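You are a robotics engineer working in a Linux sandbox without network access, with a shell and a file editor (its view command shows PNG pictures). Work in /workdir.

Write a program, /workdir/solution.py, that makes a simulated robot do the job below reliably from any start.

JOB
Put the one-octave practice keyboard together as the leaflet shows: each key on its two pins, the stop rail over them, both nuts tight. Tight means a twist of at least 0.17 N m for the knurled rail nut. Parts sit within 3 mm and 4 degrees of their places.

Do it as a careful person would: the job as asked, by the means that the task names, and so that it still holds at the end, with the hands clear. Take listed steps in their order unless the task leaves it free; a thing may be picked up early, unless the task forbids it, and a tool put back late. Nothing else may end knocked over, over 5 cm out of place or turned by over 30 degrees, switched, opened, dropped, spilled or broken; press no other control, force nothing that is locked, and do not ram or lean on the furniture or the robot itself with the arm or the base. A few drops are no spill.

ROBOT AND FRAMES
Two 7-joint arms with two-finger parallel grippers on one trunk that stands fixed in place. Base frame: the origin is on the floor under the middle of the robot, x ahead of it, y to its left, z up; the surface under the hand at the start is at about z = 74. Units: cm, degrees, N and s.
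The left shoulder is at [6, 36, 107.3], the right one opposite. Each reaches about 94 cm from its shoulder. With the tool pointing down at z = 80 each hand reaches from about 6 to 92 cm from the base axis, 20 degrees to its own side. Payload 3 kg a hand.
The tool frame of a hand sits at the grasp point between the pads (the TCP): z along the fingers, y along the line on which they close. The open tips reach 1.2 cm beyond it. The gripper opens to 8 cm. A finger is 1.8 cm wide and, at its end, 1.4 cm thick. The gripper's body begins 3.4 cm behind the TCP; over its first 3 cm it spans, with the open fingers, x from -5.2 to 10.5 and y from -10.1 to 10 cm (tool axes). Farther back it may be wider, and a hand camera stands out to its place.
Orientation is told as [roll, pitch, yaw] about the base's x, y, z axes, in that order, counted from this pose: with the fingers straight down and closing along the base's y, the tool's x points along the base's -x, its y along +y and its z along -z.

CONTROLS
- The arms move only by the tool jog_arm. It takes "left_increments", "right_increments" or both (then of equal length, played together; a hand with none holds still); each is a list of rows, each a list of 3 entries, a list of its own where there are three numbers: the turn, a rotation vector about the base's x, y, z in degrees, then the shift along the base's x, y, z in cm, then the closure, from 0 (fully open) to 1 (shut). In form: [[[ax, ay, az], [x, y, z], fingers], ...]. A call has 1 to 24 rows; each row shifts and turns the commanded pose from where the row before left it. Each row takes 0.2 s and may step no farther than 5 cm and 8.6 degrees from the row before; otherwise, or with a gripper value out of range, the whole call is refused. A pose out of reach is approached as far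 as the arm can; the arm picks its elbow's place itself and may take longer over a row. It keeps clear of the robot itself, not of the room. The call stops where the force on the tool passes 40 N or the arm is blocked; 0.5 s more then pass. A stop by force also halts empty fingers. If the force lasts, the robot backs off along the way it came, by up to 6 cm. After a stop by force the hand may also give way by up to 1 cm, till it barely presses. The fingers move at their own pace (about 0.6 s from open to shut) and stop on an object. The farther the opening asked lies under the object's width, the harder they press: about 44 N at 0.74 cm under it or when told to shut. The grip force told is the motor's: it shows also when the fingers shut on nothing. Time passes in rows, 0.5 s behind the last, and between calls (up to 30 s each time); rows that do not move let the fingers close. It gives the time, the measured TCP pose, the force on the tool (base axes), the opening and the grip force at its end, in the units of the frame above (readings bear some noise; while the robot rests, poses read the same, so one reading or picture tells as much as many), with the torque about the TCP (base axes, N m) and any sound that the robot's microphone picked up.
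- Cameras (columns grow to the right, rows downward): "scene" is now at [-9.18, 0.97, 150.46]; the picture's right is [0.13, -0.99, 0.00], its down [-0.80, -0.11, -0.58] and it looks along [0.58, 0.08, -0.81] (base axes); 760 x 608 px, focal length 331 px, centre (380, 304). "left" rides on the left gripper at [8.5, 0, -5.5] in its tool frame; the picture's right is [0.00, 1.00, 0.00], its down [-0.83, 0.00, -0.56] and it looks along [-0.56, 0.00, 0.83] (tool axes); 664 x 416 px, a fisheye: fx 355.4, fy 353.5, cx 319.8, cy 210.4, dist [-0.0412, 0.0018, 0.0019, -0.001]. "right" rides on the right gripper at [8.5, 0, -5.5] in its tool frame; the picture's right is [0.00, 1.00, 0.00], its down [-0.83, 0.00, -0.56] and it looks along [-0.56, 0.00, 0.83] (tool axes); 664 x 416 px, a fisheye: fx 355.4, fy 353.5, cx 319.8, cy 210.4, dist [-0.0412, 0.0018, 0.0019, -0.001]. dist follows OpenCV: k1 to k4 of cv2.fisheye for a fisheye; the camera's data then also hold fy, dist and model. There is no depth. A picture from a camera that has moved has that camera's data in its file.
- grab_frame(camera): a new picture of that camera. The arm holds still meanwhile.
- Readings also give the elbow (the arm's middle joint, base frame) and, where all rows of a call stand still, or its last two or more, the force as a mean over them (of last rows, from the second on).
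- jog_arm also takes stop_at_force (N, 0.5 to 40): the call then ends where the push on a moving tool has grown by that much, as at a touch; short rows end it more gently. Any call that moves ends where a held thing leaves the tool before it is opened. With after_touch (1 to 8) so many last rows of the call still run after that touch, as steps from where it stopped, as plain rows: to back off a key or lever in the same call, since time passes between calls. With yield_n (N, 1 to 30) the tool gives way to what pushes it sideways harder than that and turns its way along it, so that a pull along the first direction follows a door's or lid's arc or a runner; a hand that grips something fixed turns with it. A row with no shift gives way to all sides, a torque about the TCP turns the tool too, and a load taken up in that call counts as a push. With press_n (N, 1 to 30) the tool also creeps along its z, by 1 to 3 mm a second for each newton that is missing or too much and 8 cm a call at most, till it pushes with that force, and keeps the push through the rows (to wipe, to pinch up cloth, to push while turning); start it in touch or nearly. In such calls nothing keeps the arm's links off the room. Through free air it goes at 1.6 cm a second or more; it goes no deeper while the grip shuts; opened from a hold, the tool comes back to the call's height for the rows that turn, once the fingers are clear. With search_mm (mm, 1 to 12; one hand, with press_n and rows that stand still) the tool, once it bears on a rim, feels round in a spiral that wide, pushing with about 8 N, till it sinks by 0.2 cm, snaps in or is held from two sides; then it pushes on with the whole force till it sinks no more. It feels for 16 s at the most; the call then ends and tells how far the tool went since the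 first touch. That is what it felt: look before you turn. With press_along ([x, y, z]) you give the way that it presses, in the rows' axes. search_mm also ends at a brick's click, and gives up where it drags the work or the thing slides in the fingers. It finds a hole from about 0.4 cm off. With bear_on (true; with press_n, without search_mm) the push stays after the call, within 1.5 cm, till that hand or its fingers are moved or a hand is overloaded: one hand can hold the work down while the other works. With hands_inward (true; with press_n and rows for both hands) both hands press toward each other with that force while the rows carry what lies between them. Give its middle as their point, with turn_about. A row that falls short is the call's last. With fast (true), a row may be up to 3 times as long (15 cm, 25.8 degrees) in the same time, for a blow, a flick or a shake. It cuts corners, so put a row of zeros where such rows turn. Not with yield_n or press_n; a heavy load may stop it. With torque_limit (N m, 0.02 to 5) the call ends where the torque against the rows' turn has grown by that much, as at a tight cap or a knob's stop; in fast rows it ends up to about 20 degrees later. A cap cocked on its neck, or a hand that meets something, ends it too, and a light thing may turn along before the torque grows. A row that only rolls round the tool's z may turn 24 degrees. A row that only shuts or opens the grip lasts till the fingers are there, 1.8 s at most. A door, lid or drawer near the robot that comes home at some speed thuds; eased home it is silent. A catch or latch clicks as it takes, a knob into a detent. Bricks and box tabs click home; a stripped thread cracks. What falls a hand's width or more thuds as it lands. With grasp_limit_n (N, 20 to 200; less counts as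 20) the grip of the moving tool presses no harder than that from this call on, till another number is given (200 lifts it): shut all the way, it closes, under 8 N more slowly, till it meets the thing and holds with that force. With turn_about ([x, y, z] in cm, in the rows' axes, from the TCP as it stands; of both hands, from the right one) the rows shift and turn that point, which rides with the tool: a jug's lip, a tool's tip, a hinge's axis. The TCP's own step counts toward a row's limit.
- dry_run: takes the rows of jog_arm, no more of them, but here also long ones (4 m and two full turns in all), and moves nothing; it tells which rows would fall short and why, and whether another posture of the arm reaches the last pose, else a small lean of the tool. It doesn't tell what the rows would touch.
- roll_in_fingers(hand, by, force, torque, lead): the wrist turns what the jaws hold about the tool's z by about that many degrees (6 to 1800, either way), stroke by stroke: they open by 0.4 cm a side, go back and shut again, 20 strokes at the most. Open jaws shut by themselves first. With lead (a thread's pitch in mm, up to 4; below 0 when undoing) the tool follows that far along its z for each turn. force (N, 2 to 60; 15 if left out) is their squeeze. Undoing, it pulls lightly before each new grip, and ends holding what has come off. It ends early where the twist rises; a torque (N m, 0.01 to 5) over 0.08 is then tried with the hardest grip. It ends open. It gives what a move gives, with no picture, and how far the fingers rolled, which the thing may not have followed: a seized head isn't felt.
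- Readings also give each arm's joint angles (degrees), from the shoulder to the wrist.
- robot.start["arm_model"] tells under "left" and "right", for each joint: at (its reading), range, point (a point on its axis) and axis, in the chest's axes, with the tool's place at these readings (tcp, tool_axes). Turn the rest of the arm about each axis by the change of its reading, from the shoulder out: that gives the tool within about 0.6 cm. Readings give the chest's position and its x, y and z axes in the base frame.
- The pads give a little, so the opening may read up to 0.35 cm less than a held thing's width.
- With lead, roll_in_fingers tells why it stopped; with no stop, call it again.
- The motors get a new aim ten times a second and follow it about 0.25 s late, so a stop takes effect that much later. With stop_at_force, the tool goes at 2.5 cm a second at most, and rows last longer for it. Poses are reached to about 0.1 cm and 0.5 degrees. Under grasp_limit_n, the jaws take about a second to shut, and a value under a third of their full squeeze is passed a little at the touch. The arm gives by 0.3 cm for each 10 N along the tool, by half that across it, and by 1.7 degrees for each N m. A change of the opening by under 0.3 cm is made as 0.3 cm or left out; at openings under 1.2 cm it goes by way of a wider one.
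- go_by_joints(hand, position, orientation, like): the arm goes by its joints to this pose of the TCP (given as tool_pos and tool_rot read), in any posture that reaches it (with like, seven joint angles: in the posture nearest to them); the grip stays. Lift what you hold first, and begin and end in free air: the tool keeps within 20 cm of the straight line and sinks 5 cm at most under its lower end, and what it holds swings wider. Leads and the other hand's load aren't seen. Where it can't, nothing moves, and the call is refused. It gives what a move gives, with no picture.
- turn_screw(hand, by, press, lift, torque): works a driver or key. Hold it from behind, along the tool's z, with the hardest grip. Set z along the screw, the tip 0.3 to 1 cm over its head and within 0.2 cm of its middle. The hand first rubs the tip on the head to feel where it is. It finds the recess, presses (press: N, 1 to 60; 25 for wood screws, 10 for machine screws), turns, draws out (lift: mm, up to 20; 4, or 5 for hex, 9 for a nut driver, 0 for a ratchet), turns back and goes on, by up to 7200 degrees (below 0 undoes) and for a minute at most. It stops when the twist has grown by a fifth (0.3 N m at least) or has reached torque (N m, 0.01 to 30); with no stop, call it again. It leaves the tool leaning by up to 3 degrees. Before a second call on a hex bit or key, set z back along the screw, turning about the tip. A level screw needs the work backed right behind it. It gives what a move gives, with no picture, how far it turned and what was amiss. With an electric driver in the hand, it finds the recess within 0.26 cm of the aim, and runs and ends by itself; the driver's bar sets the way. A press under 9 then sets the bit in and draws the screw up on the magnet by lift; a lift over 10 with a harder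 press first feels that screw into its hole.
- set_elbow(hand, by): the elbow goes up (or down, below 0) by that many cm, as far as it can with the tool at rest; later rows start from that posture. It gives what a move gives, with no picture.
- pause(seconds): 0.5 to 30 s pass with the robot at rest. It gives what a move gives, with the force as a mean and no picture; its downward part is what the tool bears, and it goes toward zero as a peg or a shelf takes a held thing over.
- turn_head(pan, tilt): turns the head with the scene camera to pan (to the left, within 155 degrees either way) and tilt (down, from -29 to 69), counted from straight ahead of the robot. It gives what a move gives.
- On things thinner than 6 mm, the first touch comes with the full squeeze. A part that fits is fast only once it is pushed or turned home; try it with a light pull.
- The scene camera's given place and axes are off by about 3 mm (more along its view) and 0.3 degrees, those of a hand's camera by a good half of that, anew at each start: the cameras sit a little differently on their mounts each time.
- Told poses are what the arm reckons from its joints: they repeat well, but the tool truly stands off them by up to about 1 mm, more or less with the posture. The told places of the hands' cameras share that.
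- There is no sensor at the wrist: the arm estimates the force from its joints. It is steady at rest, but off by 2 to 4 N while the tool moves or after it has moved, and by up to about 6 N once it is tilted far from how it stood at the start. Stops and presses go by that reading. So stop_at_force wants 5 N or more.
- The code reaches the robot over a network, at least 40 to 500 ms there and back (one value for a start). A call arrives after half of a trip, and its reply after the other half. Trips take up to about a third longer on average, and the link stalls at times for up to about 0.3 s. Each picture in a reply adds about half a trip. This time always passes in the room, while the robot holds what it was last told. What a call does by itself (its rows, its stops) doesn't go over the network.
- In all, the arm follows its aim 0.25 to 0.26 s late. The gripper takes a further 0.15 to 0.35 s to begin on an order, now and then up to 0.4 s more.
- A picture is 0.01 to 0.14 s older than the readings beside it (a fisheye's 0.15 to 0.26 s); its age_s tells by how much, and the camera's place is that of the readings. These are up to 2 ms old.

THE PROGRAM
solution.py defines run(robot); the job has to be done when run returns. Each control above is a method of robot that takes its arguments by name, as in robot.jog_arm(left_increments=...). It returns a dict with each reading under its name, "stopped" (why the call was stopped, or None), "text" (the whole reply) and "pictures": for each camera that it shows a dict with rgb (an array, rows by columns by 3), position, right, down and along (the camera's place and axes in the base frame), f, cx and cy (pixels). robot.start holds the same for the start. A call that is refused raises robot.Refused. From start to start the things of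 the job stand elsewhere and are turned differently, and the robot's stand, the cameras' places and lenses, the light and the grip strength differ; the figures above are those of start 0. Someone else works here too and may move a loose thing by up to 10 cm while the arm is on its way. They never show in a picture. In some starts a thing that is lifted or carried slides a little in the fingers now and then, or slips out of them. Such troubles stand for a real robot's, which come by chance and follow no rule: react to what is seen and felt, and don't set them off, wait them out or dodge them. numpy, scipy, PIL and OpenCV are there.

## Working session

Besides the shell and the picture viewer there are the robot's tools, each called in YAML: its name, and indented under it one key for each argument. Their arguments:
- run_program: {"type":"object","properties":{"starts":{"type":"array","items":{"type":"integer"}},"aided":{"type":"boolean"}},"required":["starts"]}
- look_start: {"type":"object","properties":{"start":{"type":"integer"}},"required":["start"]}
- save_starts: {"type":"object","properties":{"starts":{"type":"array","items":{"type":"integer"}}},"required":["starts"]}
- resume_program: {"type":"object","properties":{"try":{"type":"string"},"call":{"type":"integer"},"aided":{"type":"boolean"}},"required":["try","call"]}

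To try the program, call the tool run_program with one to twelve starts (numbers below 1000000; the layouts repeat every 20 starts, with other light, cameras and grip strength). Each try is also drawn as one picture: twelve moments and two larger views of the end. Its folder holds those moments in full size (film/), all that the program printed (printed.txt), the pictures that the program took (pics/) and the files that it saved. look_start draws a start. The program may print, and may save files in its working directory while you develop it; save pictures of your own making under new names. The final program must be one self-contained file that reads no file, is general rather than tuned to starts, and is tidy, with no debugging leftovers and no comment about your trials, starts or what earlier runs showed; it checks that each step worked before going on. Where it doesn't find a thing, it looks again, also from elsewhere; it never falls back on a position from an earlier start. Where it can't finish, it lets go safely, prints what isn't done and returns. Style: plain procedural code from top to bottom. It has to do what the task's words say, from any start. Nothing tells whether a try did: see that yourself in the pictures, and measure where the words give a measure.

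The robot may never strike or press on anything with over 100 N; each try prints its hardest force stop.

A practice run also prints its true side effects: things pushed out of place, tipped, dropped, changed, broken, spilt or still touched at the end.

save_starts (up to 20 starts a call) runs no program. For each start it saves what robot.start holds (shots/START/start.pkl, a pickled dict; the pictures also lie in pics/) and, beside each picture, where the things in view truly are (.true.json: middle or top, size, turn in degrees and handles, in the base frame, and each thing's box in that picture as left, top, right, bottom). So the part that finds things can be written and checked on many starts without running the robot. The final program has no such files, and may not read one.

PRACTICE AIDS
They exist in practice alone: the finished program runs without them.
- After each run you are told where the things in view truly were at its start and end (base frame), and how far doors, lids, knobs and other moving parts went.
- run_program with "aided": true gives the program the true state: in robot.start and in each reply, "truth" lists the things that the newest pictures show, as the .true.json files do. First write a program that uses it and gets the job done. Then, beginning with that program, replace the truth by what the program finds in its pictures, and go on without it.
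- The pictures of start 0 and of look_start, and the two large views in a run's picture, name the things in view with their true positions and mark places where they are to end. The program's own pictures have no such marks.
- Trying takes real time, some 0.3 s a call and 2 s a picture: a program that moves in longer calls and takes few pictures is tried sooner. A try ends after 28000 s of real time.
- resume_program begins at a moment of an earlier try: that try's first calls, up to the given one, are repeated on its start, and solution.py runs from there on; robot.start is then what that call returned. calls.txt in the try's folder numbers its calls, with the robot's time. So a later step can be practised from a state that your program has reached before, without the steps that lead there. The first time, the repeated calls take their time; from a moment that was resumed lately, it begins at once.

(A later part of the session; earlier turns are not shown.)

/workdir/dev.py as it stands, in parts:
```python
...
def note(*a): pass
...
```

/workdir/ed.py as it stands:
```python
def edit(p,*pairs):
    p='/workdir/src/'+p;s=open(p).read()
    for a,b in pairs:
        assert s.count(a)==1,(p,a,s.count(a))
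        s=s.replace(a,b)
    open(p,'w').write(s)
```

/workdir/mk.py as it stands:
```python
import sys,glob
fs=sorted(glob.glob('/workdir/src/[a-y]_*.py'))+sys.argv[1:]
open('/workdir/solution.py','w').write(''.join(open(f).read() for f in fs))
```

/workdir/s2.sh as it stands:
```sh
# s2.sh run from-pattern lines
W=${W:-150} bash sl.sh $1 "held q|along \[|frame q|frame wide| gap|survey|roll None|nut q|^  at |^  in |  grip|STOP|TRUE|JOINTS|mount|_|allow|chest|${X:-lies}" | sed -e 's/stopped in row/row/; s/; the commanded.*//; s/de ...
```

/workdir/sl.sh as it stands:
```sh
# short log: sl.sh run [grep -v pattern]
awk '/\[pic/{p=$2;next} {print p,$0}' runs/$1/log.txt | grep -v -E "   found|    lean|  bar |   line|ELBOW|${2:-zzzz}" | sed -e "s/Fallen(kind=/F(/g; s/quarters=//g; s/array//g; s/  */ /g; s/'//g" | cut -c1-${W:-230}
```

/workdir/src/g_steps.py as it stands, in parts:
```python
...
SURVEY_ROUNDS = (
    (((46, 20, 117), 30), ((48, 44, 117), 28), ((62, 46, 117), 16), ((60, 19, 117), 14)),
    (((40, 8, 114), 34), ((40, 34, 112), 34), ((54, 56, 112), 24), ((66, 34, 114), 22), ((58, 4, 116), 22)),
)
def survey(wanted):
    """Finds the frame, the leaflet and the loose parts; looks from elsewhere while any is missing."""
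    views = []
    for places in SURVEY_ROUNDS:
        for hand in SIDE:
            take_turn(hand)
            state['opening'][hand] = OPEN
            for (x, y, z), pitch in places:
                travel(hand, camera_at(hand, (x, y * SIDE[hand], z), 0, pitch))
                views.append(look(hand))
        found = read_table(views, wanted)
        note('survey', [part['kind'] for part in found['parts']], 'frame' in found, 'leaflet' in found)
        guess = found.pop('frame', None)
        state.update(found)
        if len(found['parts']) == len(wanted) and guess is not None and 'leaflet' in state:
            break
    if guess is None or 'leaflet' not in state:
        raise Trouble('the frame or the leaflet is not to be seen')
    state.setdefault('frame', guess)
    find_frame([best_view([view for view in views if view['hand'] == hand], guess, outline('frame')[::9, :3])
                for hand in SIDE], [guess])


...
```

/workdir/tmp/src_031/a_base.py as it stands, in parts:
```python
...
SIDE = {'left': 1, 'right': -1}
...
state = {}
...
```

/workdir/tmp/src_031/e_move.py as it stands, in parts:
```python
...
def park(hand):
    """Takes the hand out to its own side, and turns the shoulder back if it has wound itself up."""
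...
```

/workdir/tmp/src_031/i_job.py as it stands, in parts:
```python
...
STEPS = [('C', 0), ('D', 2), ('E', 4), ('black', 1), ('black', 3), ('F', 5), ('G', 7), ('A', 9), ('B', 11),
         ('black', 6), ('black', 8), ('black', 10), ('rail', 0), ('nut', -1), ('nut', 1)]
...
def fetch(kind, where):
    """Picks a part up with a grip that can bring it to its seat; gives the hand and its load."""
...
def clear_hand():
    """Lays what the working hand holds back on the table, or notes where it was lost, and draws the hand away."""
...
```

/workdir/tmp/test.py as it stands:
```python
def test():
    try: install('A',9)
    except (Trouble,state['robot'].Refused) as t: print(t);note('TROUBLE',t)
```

```bash
cd /workdir && python - <<'E'
from ed import edit
edit('g_steps.py',("    views = []\n    for places in SURVEY_ROUNDS:","    views, guess = [], None\n    for places in SURVEY_ROUNDS:"),("guess = found.pop('frame', None)","guess = found.pop('frame', guess)"))
E
for s in 31 38 39 36; do echo == $s; grep -E "^(DROP|TROUBLE|STOCK|  lie |Fallen)" runs/030_start$s/log.txt | cut -c1-170 | head -22; done
```

```text
== 31
STOCK [('F', array([54., 55.])), ('A', array([56., 34.])), ('C', array([57., 39.])), ('B', array([ 57., -10.])), ('E', array([62., 23.])), ('D', array([ 63., -25.])), ('G
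DROP C [58.35 13.66 82.21] gap 0.0
TROUBLE the left arm was stopped: test drop 87.8
STOCK [('F', array([54., 55.])), ('A', array([56., 34.])), ('B', array([ 57., -10.])), ('E', array([62., 23.])), ('D', array([ 63., -25.])), ('G', array([ 69., -40.])), (
DROP E [61.29 20.79 87.1 ] gap 0.0
TROUBLE the left arm was stopped: test drop 219.6
  lie Fallen(kind='E', quarters=0) [61.53 21.6  79.76] 145 [-0.12  0.25  0.96]
STOCK [('F', array([54., 55.])), ('A', array([56., 34.])), ('B', array([ 58., -10.])), ('G', array([ 69., -40.])), ('black', array([56., 46.])), ('black', array([ 57., -2
Fallen(kind='E', quarters=0) 4 left {'along': 4.0, 'spin': 90.0, 'depth': 0.75, 'opening': 2.82, 'cost': 1.6} True None 283.2
  lie Fallen(kind='E', quarters=0) [60.02 23.94 75.72] -95 [0.01 0.   1.  ]
STOCK [('F', array([54., 55.])), ('A', array([56., 34.])), ('B', array([ 58., -10.])), ('G', array([ 69., -40.])), ('black', array([57., 46.])), ('black', array([ 57., -2
DROP E [57.76  8.02 85.36] gap 0.0
TROUBLE the left arm was stopped: test drop 433.3
STOCK [('F', array([54., 55.])), ('A', array([56., 34.])), ('B', array([ 58., -10.])), ('G', array([ 69., -40.])), ('black', array([50., 42.])), ('black', array([57., 46.
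TROUBLE the left arm was stopped: stopped in row 4 (left hand): the held thing left the tool; the commanded pose is now the measured one 525.5
  lie Fallen(kind='black', quarters=0) [49.68 41.53 75.62] -93 [0.   0.01 1.  ]
STOCK [('F', array([54., 55.])), ('A', array([56., 34.])), ('B', array([ 58., -10.])), ('G', array([ 69., -40.])), ('black', array([ 57., -29.])), ('black', array([ 60., 
DROP black [57.86  9.55 84.25] gap 0.0
TROUBLE the left arm was stopped: test drop 617.8
STOCK [('F', array([54., 55.])), ('A', array([56., 34.])), ('B', array([ 58., -10.])), ('G', array([ 69., -40.])), ('black', array([ 57., -29.])), ('black', array([ 60., 
DROP F [55.25 25.63 87.38] gap 0.0
TROUBLE the left arm was stopped: test drop 684.1
== 38
STOCK [('G', array([ 45., -42.])), ('D', array([ 49., -32.])), ('A', array([50., 53.])), ('B', array([ 51., -25.])), ('C', array([53., 31.])), ('E', array([53., 15.])), (
DROP D [52.44  3.69 82.22] gap 0.0
TROUBLE the right arm was stopped: test drop 134.6
STOCK [('G', array([ 45., -42.])), ('A', array([50., 53.])), ('E', array([54., 15.])), ('B', array([ 51., -25.])), ('F', array([54., 44.])), ('black', array([45., 21.])),
TROUBLE the left arm was stopped: stopped in row 7 (left hand): the held thing left the tool; the commanded pose is now the measured one 465.3
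  lie Fallen(kind='black', quarters=0) [50.51 22.95 75.7 ] -85 [-0.01  0.02  1.  ]
STOCK [('black', array([45., 21.])), ('black', array([ 48., -17.])), ('rail', array([69., 36.])), ('nut', array([68.,  3.])), ('nut', array([ 69., -30.])), ('black', arra
DROP black [45.84 19.29 86.42] gap 0.0
TROUBLE the left arm was stopped: test drop 608.4
  lie Fallen(kind='black', quarters=0) [45.62 19.61 75.56] 111 [-0.07  0.02  1.  ]
STOCK [('black', array([ 48., -17.])), ('rail', array([69., 36.])), ('nut', array([68.,  3.])), ('nut', array([ 69., -30.])), ('black', array([46., 20.]))] 661.4
DROP black [ 48.   -17.3   84.56] gap 0.0
TROUBLE the right arm was stopped: test drop 740.0
  lie Fallen(kind='black', quarters=0) [ 47.84 -15.07  75.65] -92 [-0.01  0.01  1.  ]
STOCK [('rail', array([69., 36.])), ('nut', array([68.,  3.])), ('nut', array([ 69., -30.])), ('black', array([ 48., -15.]))] 787.0
TROUBLE the rail has been moved 850.9
STOCK [('rail', array([66., 30.])), ('nut', array([68.,  2.])), ('nut', array([ 69., -30.]))] 879.5
DROP rail [65.46 29.49 84.75] gap 0.0
TROUBLE the left arm was stopped: test drop 908.4
  lie Fallen(kind='rail', quarters=0) [64.94 29.48 75.29] 0 [-0.03  0.    1.  ]
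STOCK [('nut', array([68.,  2.])), ('nut', array([ 69., -30.])), ('rail', array([65., 29.]))] 956.1
TROUBLE the right arm was stopped: stopped in row 5 (right hand): the held thing left the tool; the commanded pose is now the measured one 1038.6
== 39
STOCK [('F', array([53., 40.])), ('G', array([ 55., -49.])), ('D', array([ 54., -40.])), ('A', array([56., 18.])), ('C', array([59., 28.])), ('B', array([ 61., -28.])), (
TROUBLE the right arm was stopped: stopped in row 4 (right hand): the held thing left the tool; the commanded pose is now the measured one 228.0
  lie Fallen(kind='black', quarters=-1) [ 78.18 -47.17  75.16] 89 [-0.04 -0.    1.  ]
STOCK [('F', array([53., 40.])), ('G', array([ 55., -49.])), ('A', array([56., 18.])), ('B', array([ 61., -28.])), ('black', array([ 57., -23.])), ('black', array([ 60., 
Fallen(kind='black', quarters=-1) 1 right {'along': 6.0, 'spin': 90.0, 'depth': 0.75, 'opening': 3.4, 'cost': 2.2} False None 326.7
DROP black [49.45 -0.25 95.65] gap 0.0
TROUBLE the left arm was stopped: test drop 403.8
  lie Fallen(kind='black', quarters=0) [49.7   0.01 78.89] -109 [-0.02  0.02  1.  ]
STOCK [('F', array([53., 40.])), ('G', array([ 55., -49.])), ('A', array([56., 18.])), ('B', array([ 61., -28.])), ('black', array([ 60., -34.])), ('black', array([ 57., 
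Fallen(kind='black', quarters=0) 1 left {'along': 9.0, 'spin': -90.0, 'depth': 0.95, 'opening': 2.82, 'cost': 1.5} True None 493.8
  lie Fallen(kind='black', quarters=0) [42.09 -0.01 75.61] 1 [-0.01  0.01  1.  ]
STOCK [('F', array([53., 40.])), ('G', array([ 55., -49.])), ('A', array([56., 18.])), ('B', array([ 61., -28.])), ('black', array([59., 13.])), ('black', array([ 60., -3
DROP G [ 55.02 -45.85  86.81] gap 0.0
TROUBLE the right arm was stopped: test drop 767.3
  lie Fallen(kind='G', quarters=0) [ 55.15 -47.9   75.67] -85 [0.02 0.   1.  ]
STOCK [('A', array([56., 18.])), ('B', array([ 61., -28.])), ('black', array([ 57., -23.])), ('black', array([59., 13.])), ('black', array([42., -0.])), ('rail', array([6
DROP A [61.01  4.63 87.51] gap 0.0
TROUBLE the left arm was stopped: test drop 917.0
  lie Fallen(kind='A', quarters=1) [59.25  8.25 79.12] 137 [-0.2   0.22  0.96]
STOCK [('B', array([ 61., -28.])), ('black', array([42., -0.])), ('black', array([ 57., -23.])), ('black', array([59., 13.])), ('rail', array([68.,  8.])), ('nut', array(
Fallen(kind='A', quarters=1) 9 left {'along': 6.0, 'spin': 90.0, 'depth': 0.95, 'opening': 3.4, 'cost': 0.6} False None 1019.7
  lie Fallen(kind='A', quarters=0) [57.26 20.77 75.67] -91 [0.01 0.   1.  ]
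== 36
STOCK [('B', array([ 42., -24.])), ('F', array([42., 40.])), ('A', array([43., 27.])), ('D', array([ 44., -33.])), ('G', array([ 45., -49.])), ('C', array([63.,  9.])), (
TROUBLE the C has been moved 56.8
STOCK [('E', array([41., 13.])), ('B', array([ 42., -24.])), ('F', array([42., 40.])), ('A', array([42., 27.])), ('D', array([ 44., -33.])), ('G', array([ 45., -49.])), (
DROP E [41.39 13.35 83.25] gap 0.0
TROUBLE the left arm was stopped: test drop 209.8
  lie Fallen(kind='E', quarters=1) [41.27 11.53 75.27] -89 [-0.01 -0.01  1.  ]
STOCK [('B', array([ 42., -24.])), ('F', array([42., 40.])), ('A', array([42., 27.])), ('G', array([ 45., -49.])), ('black', array([39., 34.])), ('black', array([ 42., -2
Fallen(kind='E', quarters=1) 4 left {'along': 1.0, 'spin': 90.0, 'roll': -13.0, 'cost': 9.93} False [ 5.51  2.37 -0.  ] 301.4
  lie Fallen(kind='E', quarters=1) [45.51 12.78 75.29] -90 [-0.03 -0.01  1.  ]
STOCK [('B', array([ 42., -24.])), ('F', array([42., 40.])), ('A', array([42., 27.])), ('G', array([ 45., -49.])), ('black', array([39., 34.])), ('black', array([ 42., -2
Fallen(kind='E', quarters=1) 4 left {'along': 9.0, 'spin': 90.0, 'pitch': 8.0, 'depth': 0.75, 'opening': 3.4, 'cost': 6.1} False None 433.5
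DROP E [49.97 -1.27 98.24] gap 0.0
TROUBLE the right arm was stopped: test drop 496.6
  lie Fallen(kind='E', quarters=1) [51.74 -0.65 78.72] -94 [ 0.08 -0.35  0.93]
STOCK [('B', array([ 42., -24.])), ('F', array([42., 40.])), ('A', array([42., 27.])), ('G', array([ 45., -49.])), ('black', array([ 42., -28.])), ('black', array([ 42., 
Fallen(kind='E', quarters=1) 4 right {'along': 6.0, 'spin': -90.0, 'depth': 0.95, 'opening': 3.4, 'cost': 0.6} False None 586.0
  lie Fallen(kind='E', quarters=0) [60.04  8.9  75.88] 6 [0.04 0.01 1.  ]
STOCK [('B', array([ 42., -24.])), ('F', array([42., 40.])), ('A', array([42., 27.])), ('G', array([ 45., -49.])), ('black', array([39., 34.])), ('black', array([ 42., -2
TROUBLE the right arm was stopped: stopped in row 4 (right hand): the held thing left the tool; the commanded pose is now the measured one 795.6
  lie Fallen(kind='black', quarters=0) [ 53.09 -40.63  75.66] 93 [0.01 0.01 1.  ]
STOCK [('B', array([ 42., -24.])), ('F', array([42., 40.])), ('A', array([42., 27.])), ('G', array([ 45., -49.])), ('black', array([ 42., -28.])), ('black', array([ 42., 
TROUBLE the left arm was stopped: stopped in row 9 (left hand): the held thing left the tool; the commanded pose is now the measured one 922.0
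```

```bash
cd /workdir && for s in 31 38 39 36; do echo == $s; grep -E "^(DROP|TROUBLE|STOCK|  lie |Fallen)" runs/030_start$s/log.txt | sed -E 's/STOCK .*\] ([0-9.]+)$/STOCK \1/; s/stopped in row.*measured one/left the tool/' | cut -c1-130 | tail -n +23 | head -14; done
```

```text
== 31
  lie Fallen(kind='F', quarters=0) [55.36 27.2  79.16] -8 [ 0.04 -0.19  0.98]
STOCK 797.0
Fallen(kind='F', quarters=0) 5 left {'along': 4.0, 'spin': -90.0, 'depth': 0.75, 'opening': 2.82, 'cost': 1.6} True None 797.0
  lie Fallen(kind='F', quarters=0) [60.07 23.99 75.72] -96 [-0.01  0.    1.  ]
STOCK 913.9
TROUBLE the left arm was stopped: left the tool 951.0
  lie Fallen(kind='F', quarters=0) [60.41 20.58 75.7 ] -99 [0.01 0.   1.  ]
STOCK 1008.7
TROUBLE the left arm was stopped: left the tool 1135.1
  lie Fallen(kind='A', quarters=0) [55.99 19.28 75.74] -97 [-0.15  0.01  0.99]
STOCK 1245.8
TROUBLE no way to take the A 1245.8
  lie Fallen(kind='A', quarters=0) [56.03 19.3  75.78] -97 [-0.02  0.    1.  ]
STOCK 1373.8
== 38
  lie Fallen(kind='nut', quarters=0) [ 69.04 -30.11  75.5 ] 0 [ 0. -0.  1.]
STOCK 1081.6
TROUBLE the right arm was stopped: left the tool 1104.9
  lie Fallen(kind='nut', quarters=0) [ 71.07 -27.27  75.5 ] 0 [ 0. -0.  1.]
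STOCK 1150.2
TROUBLE the nut is not where it was 1161.1
  lie Fallen(kind='nut', quarters=2) [ 71.13 -27.25  75.5 ] 0 [ 0. -0.  1.]
STOCK 1209.3
Fallen(kind='nut', quarters=2) -1 right {'spin': 30.0, 'depth': 1.3, 'opening': 4.2} False None 1209.3
TROUBLE the left arm fell short 1264.2
TROUBLE the left arm fell short 1267.9
TROUBLE the left arm fell short 1271.2
== 39
STOCK 1147.0
DROP A [61.77  0.02 87.64] gap 0.0
TROUBLE the left arm was stopped: test drop 1183.7
  lie Fallen(kind='A', quarters=2) [61.14 -1.76 80.71] 84 [-0.64 -0.18  0.75]
STOCK 1288.5
Fallen(kind='A', quarters=2) 9 left {'along': -8.0, 'spin': 90.0, 'depth': 0.95, 'opening': 2.82, 'cost': 3.6} True None 1288.5
  lie Fallen(kind='A', quarters=2) [51.   24.08 75.66] 90 [-0.02 -0.    1.  ]
STOCK 1447.6
Fallen(kind='A', quarters=2) 9 left {'along': 6.0, 'spin': 90.0, 'depth': 0.95, 'opening': 2.82, 'cost': 0.6} False None 1447.6
TROUBLE the left arm was stopped: left the tool 1468.0
  lie Fallen(kind='A', quarters=2) [50.   24.07 75.66] 90 [-0.02 -0.    1.  ]
STOCK 1566.7
Fallen(kind='A', quarters=2) 9 left {'along': 6.0, 'spin': -90.0, 'depth': 0.95, 'opening': 2.82, 'cost': 0.6} False None 1566.7
DROP A [57.03  8.92 89.43] gap 0.0
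== 36
  lie Fallen(kind='black', quarters=0) [41.44 11.4  75.73] -84 [-0.03  0.01  1.  ]
STOCK 972.5
DROP black [42.1   1.39 82.16] gap 0.0
TROUBLE the right arm was stopped: test drop 1034.1
STOCK 1068.3
DROP F [42.58 -1.23 83.38] gap 0.0
TROUBLE the left arm was stopped: test drop 1100.9
STOCK 1130.1
TROUBLE the right arm was stopped: left the tool 1154.1
  lie Fallen(kind='G', quarters=0) [ 44.67 -48.81  75.71] 83 [-0.01  0.    1.  ]
STOCK 1201.9
STOCK 1468.3
DROP rail [52.04 17.13 85.94] gap 0.0
TROUBLE the left arm was stopped: test drop 1532.1
```

```bash
cd /workdir && python mkres.py 030_start38 1209.3
```

```text
call ['731', '1209.3', 's', 'jog_arm']
```

resume_program:
  try: "030_start38"
  call: 731

```text
start 38: the program ran to its end; ended at 2144 s after 284 calls; force stops 0; side effects: none; picture: runs/031_start38/film.png
truly, at the start (base frame, cm): keyboard frame middle [49.7, -1.4, 78.0], turned -86.0 degrees; yellow-dotted white key middle [51.1, 14.8, 74.9], turned -87.0 degrees; black key middle [44.9, 20.6, 75.4], turned 98.0 degrees; blue-dotted white key middle [47.9, 52.9, 74.9], turned -77.0 degrees; red-dotted white key middle [50.6, 29.8, 74.9], turned -83.0 degrees; black key middle [48.9, 37.9, 75.4], turned -84.0 degrees; green-dotted white key middle [51.9, 43.4, 74.9], turned -87.0 degrees; black key middle [47.9, -17.3, 75.4], turned -82.0 degrees; purple-dotted white key middle [48.7, -24.5, 74.9], turned -97.0 degrees; black key middle [76.4, -40.8, 75.4], turned 59.0 degrees; orange-dotted white key middle [46.9, -31.5, 74.9], turned -92.0 degrees; black key middle [60.4, -50.7, 75.4], turned -86.0 degrees; teal-dotted white key middle [47.4, -42.2, 74.9], turned 86.0 degrees; key stop rail middle [69.2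, 35.7, 74.7], turned -94.0 degrees; knurled rail nut middle [68.5, 2.3, 74.7], turned 141.0 degrees; knurled rail nut middle [69.2, -30.3, 74.7], turned 114.0 degrees
truly, at the end (base frame, cm): keyboard frame middle [49.6, -1.3, 78.0], turned -86.0 degrees; yellow-dotted white key middle [49.8, 1.1, 78.2], turned -86.0 degrees; black key middle [52.8, -4.5, 78.7], turned -86.0 degrees; blue-dotted white key middle [50.3, -5.9, 78.2], turned -86.0 degrees; red-dotted white key middle [49.5, 5.8, 78.2], turned -86.0 degrees; black key middle [52.6, -1.8, 78.7], turned -86.0 degrees; green-dotted white key middle [50.0, -1.1, 78.2], turned -86.0 degrees; black key middle [52.9, -7.2, 78.7], turned -86.0 degrees; purple-dotted white key middle [50.5, -8.3, 78.2], turned -86.0 degrees; black key middle [52.4, 2.4, 78.7], turned -86.0 degrees; orange-dotted white key middle [49.5, 3.4, 78.2], turned -86.0 degrees; black key middle [52.2, 5.1, 78.7], turned -86.0 degrees; teal-dotted white key middle [50.2, -3.6, 78.2], turned -86.0 degrees; key stop rail middle [50.7, -1.2, 80.0], turned 94.0 degrees; knurled rail nut middle [51.3, -11.1, 81.4], turned -143.0 degrees; knurled rail nut middle [49.9, 8.7, 81.4], turned -100.0 degrees
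Trying again: the left arm was stopped: stopped in row 5 (left hand): the held thing left the tool; the commanded pose is now the measured one
Trying again: the left arm was stopped: stopped in row 4 (left hand): the held thing left the tool; the commanded pose is now the measured one
Trying again: the Fallen(kind='nut', quarters=2) has been moved
```

```bash
cd /workdir && X=zzz bash s2.sh 031_start38 'nut' 70; grep JOINTS runs/031_start38/log.txt
```

```text
 F(nut, 2) -1 right {s30, d1.3, o4.2}  1210.5
1] close F(nut, 2) q0.77 [ 0. -0.04 0.04 0.01 -0.49 0. ]
2] close F(nut, 2) q0.64 [-0.08 0.02 -0.04 0.01 -1.59 0. ]
2] at [-0. 0.01 -0.03 0.11 0.09 0.1 ]
4] handed q1.00 [ 0. -0.03 0.18 0.3 0.36 -0. ]
4] TROUBLE the left arm was stopped: row 5 (left hand): the held thing left the tool
19] lies [(F(nut, 0), 0.91), (F(nut, 2), 0.54), (F(nut, 2), 0.15), (F(nut, 0), 0.15)]
19] lie F(nut, 0) [63.1 23.08 75.5 ] 0 [0. 0. 1.]
19] STOCK [(nut, ([68., 3.])), (nut, ([63., 23.]))] 1308.6
19] nut -1 left {s300, d0.95, o3.6}  1308.6
21] at [ 0.01 -0.03 0.03 0. 0. -0.1 ]
21] TROUBLE the left arm was stopped: row 4 (left hand): the held thing left the tool
36] lies [(F(nut, 2), 0.85), (F(nut, 0), 0.79), (F(nut, 0), 0.26), (F(nut, 2), 0.24)]
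36] lie F(nut, 2) [61.49 27.56 75.5 ] 0 [ 0. -0. 1.]
36] STOCK [(nut, ([68., 3.])), (F(nut, 2), ([61., 28.]))] 1377.1
36] F(nut, 2) -1 left {s300, d1.3, o4.2}  1377.1
37] close F(nut, 2) q0.67 [-0.05 -0.03 0.02 -0.02 -1.36 -0. ]
38] close F(nut, 2) q0.38 [-0.07 0.01 -0.02 -0. -2.11 -0. ]
38] TROUBLE the F(nut, 2) has been moved 1389.3
53] lies [(F(nut, 2), 0.83), (F(nut, 2), 0.82), (F(nut, 0), 0.77), (F(nut, 2), 0.31)]
53] lie F(nut, 2) [61.48 27.57 75.5 ] 0 [ 0. -0. 1.]
53] STOCK [(nut, ([68., 2.])), (F(nut, 2), ([61., 28.]))] 1437.3
53] F(nut, 2) -1 left {s330, d1.3, o4.2}  1437.3
54] close F(nut, 2) q0.69 [-0.04 0.01 0.02 -0.01 -1.9 -0. ]
55] close F(nut, 2) q0.68 [-0.06 -0.05 -0.03 -0.03 -2.3 -0. ]
55] at [-0.02 0.02 -0.04 0.04 -0.09 -0.2 ]
57] handed q0.71 [-0.03 -0.03 0.01 0.09 0.36 0. ]
73] lies [(F(nut, 0), 0.9), (F(nut, 2), 0.57), (F(nut, 2), 0.38), (F(nut, 0), 0.34)]
73] lie F(nut, 0) [ 50.88 -20.85 75.5 ] 0 [-0. -0. 1.]
73] STOCK [(nut, ([68., 3.])), (nut, ([ 51., -21.]))] 1545.2
73] nut -1 right {s60, d0.95, o3.6}  1545.2
75] at [-0.03 0.02 0.03 0. 0. -0. ]
79] in [0.09 0.05 0.06] [-4.2, -0.6, -1.4]
84] roll the twist at the wrist rose to the torque asked for 38.0 2 -107.0 [0.03 0.01 0.25] 0.25999999999999995 1832.1
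86] roll the twist at the wrist rose to the torque asked for 64.0 2 -42.0 [-0.08 0.01 0.25] 0.23999999999999996 1903.3
88] seat q1.00 [-0.01 0.03 0.07]
88] nut 1 left {s345, d0.95, o3.6}  1906.3
90] at [ 0.01 0.07 0.04 0. 0.1 -0.1 ]
94] in [-0.02 0.03 0.08] [1.1, 0, 1.3]
97] roll the twist at the wrist rose to the torque asked for 2.0 2 -39.5 [-0.12 0.05 0.3 ] 0.3 2121.9
98] roll the twist at the wrist rose to the torque asked for 1.0 2 -40.7 [-0.09 0.07 0.22] 0.3 2136.5
100] seat q0.96 [ 0.01 -0.01 0.09]
    JOINTS [21.3, -18.2, 0.3, 143.1, 0.3, 54.8, 21.3] 1262.0
    JOINTS [20.7, -17.9, 1.0, 142.9, 0.3, 55.0, 21.4] 1489.3
```

```bash
cd /workdir && grep -E "roll|nut q" runs/031_start38/log.txt | cut -c1-160; grep -E "Fallen\(kind='A'|no way|STOCK" runs/030_start31/log.txt | sed -E 's/STOCK .*\] ([0-9.]+)$/STOCK \1/' | cut -c1-140 | tail -8
```

```text
  close nut q1.00 [ 0.02  0.01  0.01 -0.01 -0.    0.  ]
  close nut q1.00 [-0.02  0.03  0.01 -0.03 -0.    0.  ]
  close nut q1.00 [-0.02 -0.05  0.    0.01 -0.   -0.  ]
  close nut q1.00 [-0.01 -0.05 -0.    0.    0.   -0.  ]
  roll None 720.0 5 118.9 [ 0.07 -0.01  0.65] 0.3 1620.2
  nut q1.00 [  0.08   0.01   0.39  -0.     0.   -34.06]
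  roll None 720.0 5 118.8 [ 0.01 -0.13  0.51] 0.3 1672.9
  nut q1.00 [  0.05  -0.01   0.17  -0.01   0.   -34.06]
  roll None 720.0 5 118.4 [ 0.03 -0.05  0.21] 0.3 1725.2
  nut q0.88 [  0.05  -0.01  -0.02  -0.     0.   -34.06]
  roll None 360.0 5 69.7 [ 0.07 -0.05  0.06] 0.3 1768.7
  nut q0.96 [  0.08   0.02   0.    -0.    -0.   -34.06]
  roll None 360.0 5 -91.3 [ 0.06 -0.03  0.18] 0.27999999999999997 1815.9
  nut q0.96 [  0.1    0.04   0.05  -0.    -0.01 -34.06]
  roll the twist at the wrist rose to the torque asked for 38.0 2 -107.0 [0.03 0.01 0.25] 0.25999999999999995 1832.1
  nut q1.00 [  0.07   0.06   0.04  -0.    -0.   -34.06]
  roll None 360.0 6 50.3 [-0.04  0.02  0.37] 0.25999999999999995 1877.2
  nut q0.96 [  0.01   0.1   -0.01  -0.    -0.   -34.06]
  roll the twist at the wrist rose to the torque asked for 64.0 2 -42.0 [-0.08  0.01  0.25] 0.23999999999999996 1903.3
  nut q0.92 [ -0.05   0.1    0.1   -0.01   0.01 -34.06]
  close nut q1.00 [ 0.07 -0.11  0.01 -0.   -0.    0.  ]
  close nut q1.00 [ 0.14 -0.04  0.   -0.    0.    0.  ]
  roll None 720.0 5 -194.8 [-0.06  0.03  0.74] 0.3 1994.1
  nut q0.96 [ -0.11   0.06   0.5    0.01  -0.01 -93.84]
  roll None 720.0 5 -193.3 [-0.16  0.04  0.59] 0.3 2046.6
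  nut q0.88 [ -0.13   0.06   0.32   0.    -0.   -93.84]
  roll None 720.0 5 -193.0 [-0.09  0.08  0.5 ] 0.3 2098.8
  nut q0.83 [ -0.13   0.09   0.08   0.01  -0.01 -93.84]
  roll the twist at the wrist rose to the torque asked for 2.0 2 -39.5 [-0.12  0.05  0.3 ] 0.3 2121.9
  nut q0.83 [ -0.03   0.04  -0.    -0.     0.   -93.84]
  roll the twist at the wrist rose to the torque asked for 1.0 2 -40.7 [-0.09  0.07  0.22] 0.3 2136.5
  nut q0.88 [ -0.01   0.04   0.02  -0.     0.01 -93.84]
  lie Fallen(kind='A', quarters=0) [56.03 19.31 75.72] -97 [0.01 0.   1.  ]
STOCK 1620.3
TROUBLE no way to take the A 1620.3
   along [(Fallen(kind='A', quarters=2), 0.33), (Fallen(kind='A', quarters=0), 0.65)]
  lies [(Fallen(kind='A', quarters=0), 0.65)]
  lie Fallen(kind='A', quarters=0) [56.03 19.28 75.73] -97 [0.01 0.   1.  ]
STOCK 1743.8
TROUBLE no way to take the A 1743.8
```

```bash
cd /workdir && python mkres.py 030_start31 1245.8
```

```text
call ['663', '1245.8', 's', 'jog_arm']
```

resume_program:
  try: "030_start31"
  call: 663

```text
start 31: the program ran to its end; ended at 2215 s after 342 calls; force stops 0; side effects: none; picture: runs/032_start31/film.png
truly, at the start (base frame, cm): keyboard frame middle [54.5, 6.4, 78.0], turned -96.0 degrees; yellow-dotted white key middle [64.9, 22.8, 74.9], turned 89.0 degrees; black key middle [49.5, 42.2, 75.4], turned -90.0 degrees; blue-dotted white key middle [53.2, 34.4, 74.9], turned -86.0 degrees; red-dotted white key middle [54.5, 39.1, 74.9], turned -90.0 degrees; black key middle [56.5, 46.2, 75.4], turned -83.0 degrees; green-dotted white key middle [56.6, 55.7, 74.9], turned 83.0 degrees; black key middle [82.5, -30.1, 75.4], turned -20.0 degrees; purple-dotted white key middle [55.0, -9.4, 74.9],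 turned -90.0 degrees; black key middle [59.5, -18.6, 75.4], turned -99.0 degrees; orange-dotted white key middle [60.6, -24.9, 74.9], turned -93.0 degrees; black key middle [57.1, -28.8, 75.4], turned -90.0 degrees; teal-dotted white key middle [67.3, -42.5, 74.9], turned -37.0 degrees; key stop rail middle [72.6, 39.2, 74.7], turned 103.0 degrees; knurled rail nut middle [74.5, 7.5, 74.7], turned 142.0 degrees; knurled rail nut middle [54.0, -35.6, 74.7], turned -64.0 degrees
truly, at the end (base frame, cm): keyboard frame middle [54.5, 6.4, 78.0], turned -95.0 degrees; yellow-dotted white key middle [55.0, 8.7, 78.2], turned -95.0 degrees; black key middle [57.8, 9.5, 78.7], turned -95.0 degrees; blue-dotted white key middle [54.5, 1.7, 78.2], turned -96.0 degrees; red-dotted white key middle [55.6, 13.4, 78.2], turned -96.0 degrees; black key middle [58.1, 12.2, 78.7], turned -95.0 degrees; green-dotted white key middle [54.9, 6.5, 78.2], turned -95.0 degrees; black key middle [56.8, 0.0, 78.7], turned -96.0 degrees; purple-dotted white key middle [54.2, -0.6, 78.2], turned -95.0 degrees; black key middle [57.0, 2.7, 78.7], turned -96.0 degrees; orange-dotted white key middle [55.4, 11.0, 78.2], turned -95.0 degrees; black key middle [57.4, 5.4, 78.7], turned -96.0 degrees; teal-dotted white key middle [54.7, 4.0, 78.2], turned -95.0 degrees; key stop rail middle [55.5, 6.2, 80.0], turned -96.0 degrees; knurled rail nut middle [54.6, -3.6, 81.4], turned -154.0 degrees; knurled rail nut middle [56.4, 16.1, 81.4], turned -36.0 degrees
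Trying again: the right arm was stopped: stopped in row 4 (right hand): the held thing left the tool; the commanded pose is now the measured one
```

```bash
cd /workdir && X=zzz bash s2.sh 032_start31 'A' 24; grep -E "dragged|JOINTS" runs/032_start31/log.txt
```

```text
 A 9 left {a4, s180, pitch: 10.0} False [ 9.93 -1.17 0. ] 1247.1
1] close A q1.00 [-0.07 0.12 -0.02 0.11 -0. 0.05]
1] dragged [ 9.93 -1.17 0. ] [ 0.03 0.02 -0.14 -0.02 0.1 0.13] [-4.1, 1.1, 5.2] None
26] lies [(F(A, 0), 0.66), (F(A, 2), 0.39), (F(A, 0), 0.04)]
26] lie F(A, 0) [65.7 18.16 75.73] -97 [0. 0. 1.]
26] STOCK ..([ 83., -30.])), (rail, ([73., 39.])), (nut, ([ 54., -36.]))
26] A 9 left {a7.5, s90, d0.95, o2.22, cost: 1.6}  1378.0
27] close A q1.00 [-0.03 0.02 -0.01 -0.15 0. 0. ]
28] close A q1.00 [ 0. 0.01 0. -0.19 -0. -0.03]
28] at [-0.01 -0.06 0.01 -0.2 -0.3 0.4 ]
32] in [ 0. 0.01 -0.02 0.02 0.01 -0.02] [0, 1.9, 1.8]
33] seat q0.84 [-0.03 0.06 -0.01 0.01 0.06 0.03]
33] B 11 right {a3.5, s90, d0.75, o1.77, cost: 2.5}  1447.4
34] close B q1.00 [ 0.04 -0.03 -0.01 -0.19 0. -0.02]
35] close B q1.00 [ 0. -0.02 -0. -0.24 0. 0.03]
35] at [ 0.06 -0. 0.03 -0.1 -0.3 -0.2 ]
35] TROUBLE the right arm was stopped: row 4 (right hand): the held thing left the tool
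50] lies [(F(B, 0), 0.74)]
50] lie F(B, 0) [57.96 -9.92 75.61] -90 [-0.02 0.01 1. ]
50] STOCK ..l, ([73., 39.])), (nut, ([ 54., -36.])), (nut, ([74., 7.])),
50] B 11 right {a3.5, s90, d0.75, o1.77, cost: 2.5}  1522.9
51] close B q1.00 [-0.02 -0.06 -0.01 -0.13 0. 0.03]
52] close B q1.00 [ 0.02 -0. -0.01 -0.2 0. -0.02]
52] at [ 0.04 -0.02 0.01 0. -0.2 0.07]
  dragged [ 9.93 -1.17  0.  ] [ 0.03  0.02 -0.14 -0.02  0.1   0.13] [-4.1, 1.1, 5.2] None
```

```bash
cd /workdir && cat > tmp/one.py <<'E'

def test():
    global STEPS
    hand, load = fetch(*STEPS[len(state['fitted'])])
    note('FETCHED', hand, load['kind'], state['reply']['time'])
    clear_hand()
    for hand in SIDE: park(hand)
E
python mkres.py 030_start39 326.7 tmp/one.py
```

```text
call ['189', '326.7', 's', 'jog_arm']
```

resume_program:
  try: "030_start39"
  call: 189

```text
start 39: the program ran to its end; ended at 492 s after 81 calls; force stops 0; side effects: none; picture: runs/033_start39/film.png
truly, at the start (base frame, cm): keyboard frame middle [64.5, -7.7, 78.0], turned 90.0 degrees; yellow-dotted white key middle [85.6, 28.2, 74.9], turned 165.0 degrees; black key middle [58.9, 13.4, 75.4], turned -87.0 degrees; blue-dotted white key middle [53.2, 18.3, 74.9], turned -86.0 degrees; red-dotted white key middle [56.7, 27.3, 74.9], turned -89.0 degrees; black key middle [75.0, 22.8, 75.4], turned -13.0 degrees; green-dotted white key middle [55.1, 41.7, 74.9], turned 111.0 degrees; black key middle [56.9, -22.6, 75.4], turned -93.0 degrees; purple-dotted white key middle [58.8, -27.7, 74.9], turned -93.0 degrees; black key middle [59.8, -33.7, 75.4], turned -96.0 degrees; orange-dotted white key middle [51.8, -39.7, 74.9], turned -95.0 degrees; black key middle [78.3, -45.9, 75.4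], turned 87.0 degrees; teal-dotted white key middle [52.0, -49.1, 74.9], turned -89.0 degrees; key stop rail middle [68.3, 8.2, 74.7], turned 174.0 degrees; knurled rail nut middle [77.2, -30.1, 74.7], turned 26.0 degrees; knurled rail nut middle [70.8, -57.8, 74.7], turned 124.0 degrees
truly, at the end (base frame, cm): keyboard frame middle [64.5, -7.7, 78.0], turned 90.0 degrees; yellow-dotted white key middle [64.2, -10.1, 78.2], turned 90.0 degrees; black key middle [58.9, 13.4, 75.4], turned -87.0 degrees; blue-dotted white key middle [53.2, 18.3, 74.9], turned -86.0 degrees; red-dotted white key middle [64.2, -14.7, 78.2], turned 90.0 degrees; black key middle [75.0, 22.8, 75.4], turned -13.0 degrees; green-dotted white key middle [55.1, 41.7, 74.9], turned 111.0 degrees; black key middle [56.9, -22.6, 75.4], turned -93.0 degrees; purple-dotted white key middle [58.8, -27.7, 74.9], turned -93.0 degrees; black key middle [59.8, -33.6, 75.4], turned -96.0 degrees; orange-dotted white key middle [64.2, -12.4, 78.2], turned 90.0 degrees; black key middle [42.1, -0.1, 75.4], turned -180.0 degrees; teal-dotted white key middle [52.0, -49.1, 74.9], turned -89.0 degrees; key stop rail middle [68.3, 8.2, 74.7], turned 174.0 degrees; knurled rail nut middle [77.2, -30.1, 74.7], turned 26.0 degrees; knurled rail nut middle [70.8, -57.8, 74.7], turned 124.0 degrees
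```

```bash
cd /workdir && r=$(ls runs | tail -1); X=zzz bash s2.sh $r 'black' 24; grep -E "JOINTS" runs/$r/log.txt
```

```text
 F(black, -1) 1 right {a6, s90, d0.75, o3.4, cost: 2.2}  327.9
1] close F(black, -1) q1.00 [-0.04 -0.04 0.01 -0. -0.23 -0.19]
1] close G q1.00 [ 0.03 0.21 -0. 0.17 -0. 0.03]
2] close F(black, -1) q1.00 [ 0. -0.01 0.02 0.02 -0.25 -0.07]
2] at [-0.05 0.06 -0.01 0.11 0.01 -0.01]
4] handed q1.00 [-0.06 -0.25 0.06 -0.15 -0.04 -0.21]
20] lies [(F(black, 0), 0.71)]
20] lie F(black, 0) [42.1 -0.2 75.61] -180 [-0. 0.01 1. ]
20] STOCK .. (black, ([ 57., -23.])), (black, ([59., 13.])), (black, ([ 
20] black 1 right {a3.5, s90, d0.95, o2.22}  443.2
21] close black q1.00 [-0.09 -0.04 -0.01 -0.17 -0. -0.02]
22] close black q1.00 [ 0. -0.02 0. -0.24 -0. -0.07]
22] at [-0.04 -0. 0.05 0.1 -0.1 -0.06]
23] FETCHED right black 475.0
    JOINTS [21.8, -17.9, 0.1, 142.7, -0.2, 55.2, 21.8] 385.5
```

```bash
cd /workdir && cat > final.py <<'E'
import glob,re
text=''.join(open(f).read() for f in sorted(glob.glob('/workdir/src/[a-y]_*.py')))
text=''.join(l for l in text.splitlines(True) if not re.match(r'\s*note\(',l))
open('/workdir/solution.py','w').write(text)
E
python final.py && python -m py_compile solution.py && wc -l solution.py && grep -n "note" solution.py; awk 'length>120{print FILENAME":"FNR": "$0}' solution.py; python -m pyflakes solution.py 2>&1 | head; python -m pycodestyle --max-line-length=120 solution.py 2>&1 | head -3; python - <<'E'
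import ast,re
src=open('/workdir/solution.py').read();t=ast.parse(src)
names=[n.name for n in t.body if isinstance(n,(ast.FunctionDef,ast.ClassDef))]
for n in t.body:
    if isinstance(n,ast.Assign):
        for tg in n.targets:
            names+=[x.id for x in ast.walk(tg) if isinstance(x,ast.Name)]
    if isinstance(n,(ast.Import,ast.ImportFrom)): names+=[a.asname or a.name for a in n.names]
print('unused',[n for n in names if len(re.findall(r'\b'+n+r'\b',src))<2])
for f in ast.walk(t):
    if isinstance(f,ast.FunctionDef):
        st={x.id for x in ast.walk(f) if isinstance(x,ast.Name) and isinstance(x.ctx,ast.Store)}|{a.arg for a in f.args.args}
        ld={x.id for x in ast.walk(f) if isinstance(x,ast.Name) and isinstance(x.ctx,ast.Load)}
        if st-ld-{'_'}: print(f.name,'unused',st-ld-{'_'})
        sh=st&{n.name for n in t.body if isinstance(n,ast.FunctionDef)}
        if sh: print(f.name,'shadows',sh)
print([ (i+1) for i,l in enumerate(src.split('\n')) if l.startswith('# ---') and (src.split('\n')[i-1].strip() or (src.split('\n')[i-2].strip() and not src.split('\n')[i-2][0].isalpha()))])
E
```

```text
1883 solution.py
1833:    """Lays what the working hand holds back on the table, or notes where it was lost, and draws the hand away."""
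solution.py:426:                                    (2.71, 3.18, -1, RED_FELT), (3.51, 3.18, 1, RED_FELT), (10.79, 3.18, -1, GREEN_FELT)):
solution.py:433:         rows += sides(0.46, -10.1, -3.5, 1.1, DARK, rim=True, step=0.2) + across(-0.3, 0.3, -3.3, 1.1, 1, DARK, True, 0.08)
solution.py:1054:     ways = sorted(itertools.product((3, 6, 10, 15), ring(1, 16).tolist()), key=lambda way: way[0] + sideways * abs(way[1][0]))
solution.py:1555:     warmth = np.percentile(around[..., 1] - around[..., 2], 20, axis=0) - np.median((tint[..., 1] - tint[..., 2])[count > 2])
solution.py:1715:     grip = dict(along=load['grip']['along'] - 15, spin=spin, roll=0, pitch=0, depth=min(1.3, HEIGHT[kind] - 0.35), opening=4)
solution.py:1738:     move(other, backed(tool(other), 4), backed(tool(other), 16), hand_pose(np.add(MEETING, (0, 30 * SIDE[other], 4))), step=2)
python3.13: No module named pyflakes
python3.13: No module named pycodestyle
unused ['run']
within shadows {'sides'}
make_view shadows {'gap'}
in_sight shadows {'near'}
line shadows {'look'}
circle shadows {'look'}
sides shadows {'look'}
across shadows {'look'}
fallen_outline shadows {'near'}
outline shadows {'look'}
let_go unused {'load'}
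surplus shadows {'above'}
tipped shadows {'near'}
[561]
```

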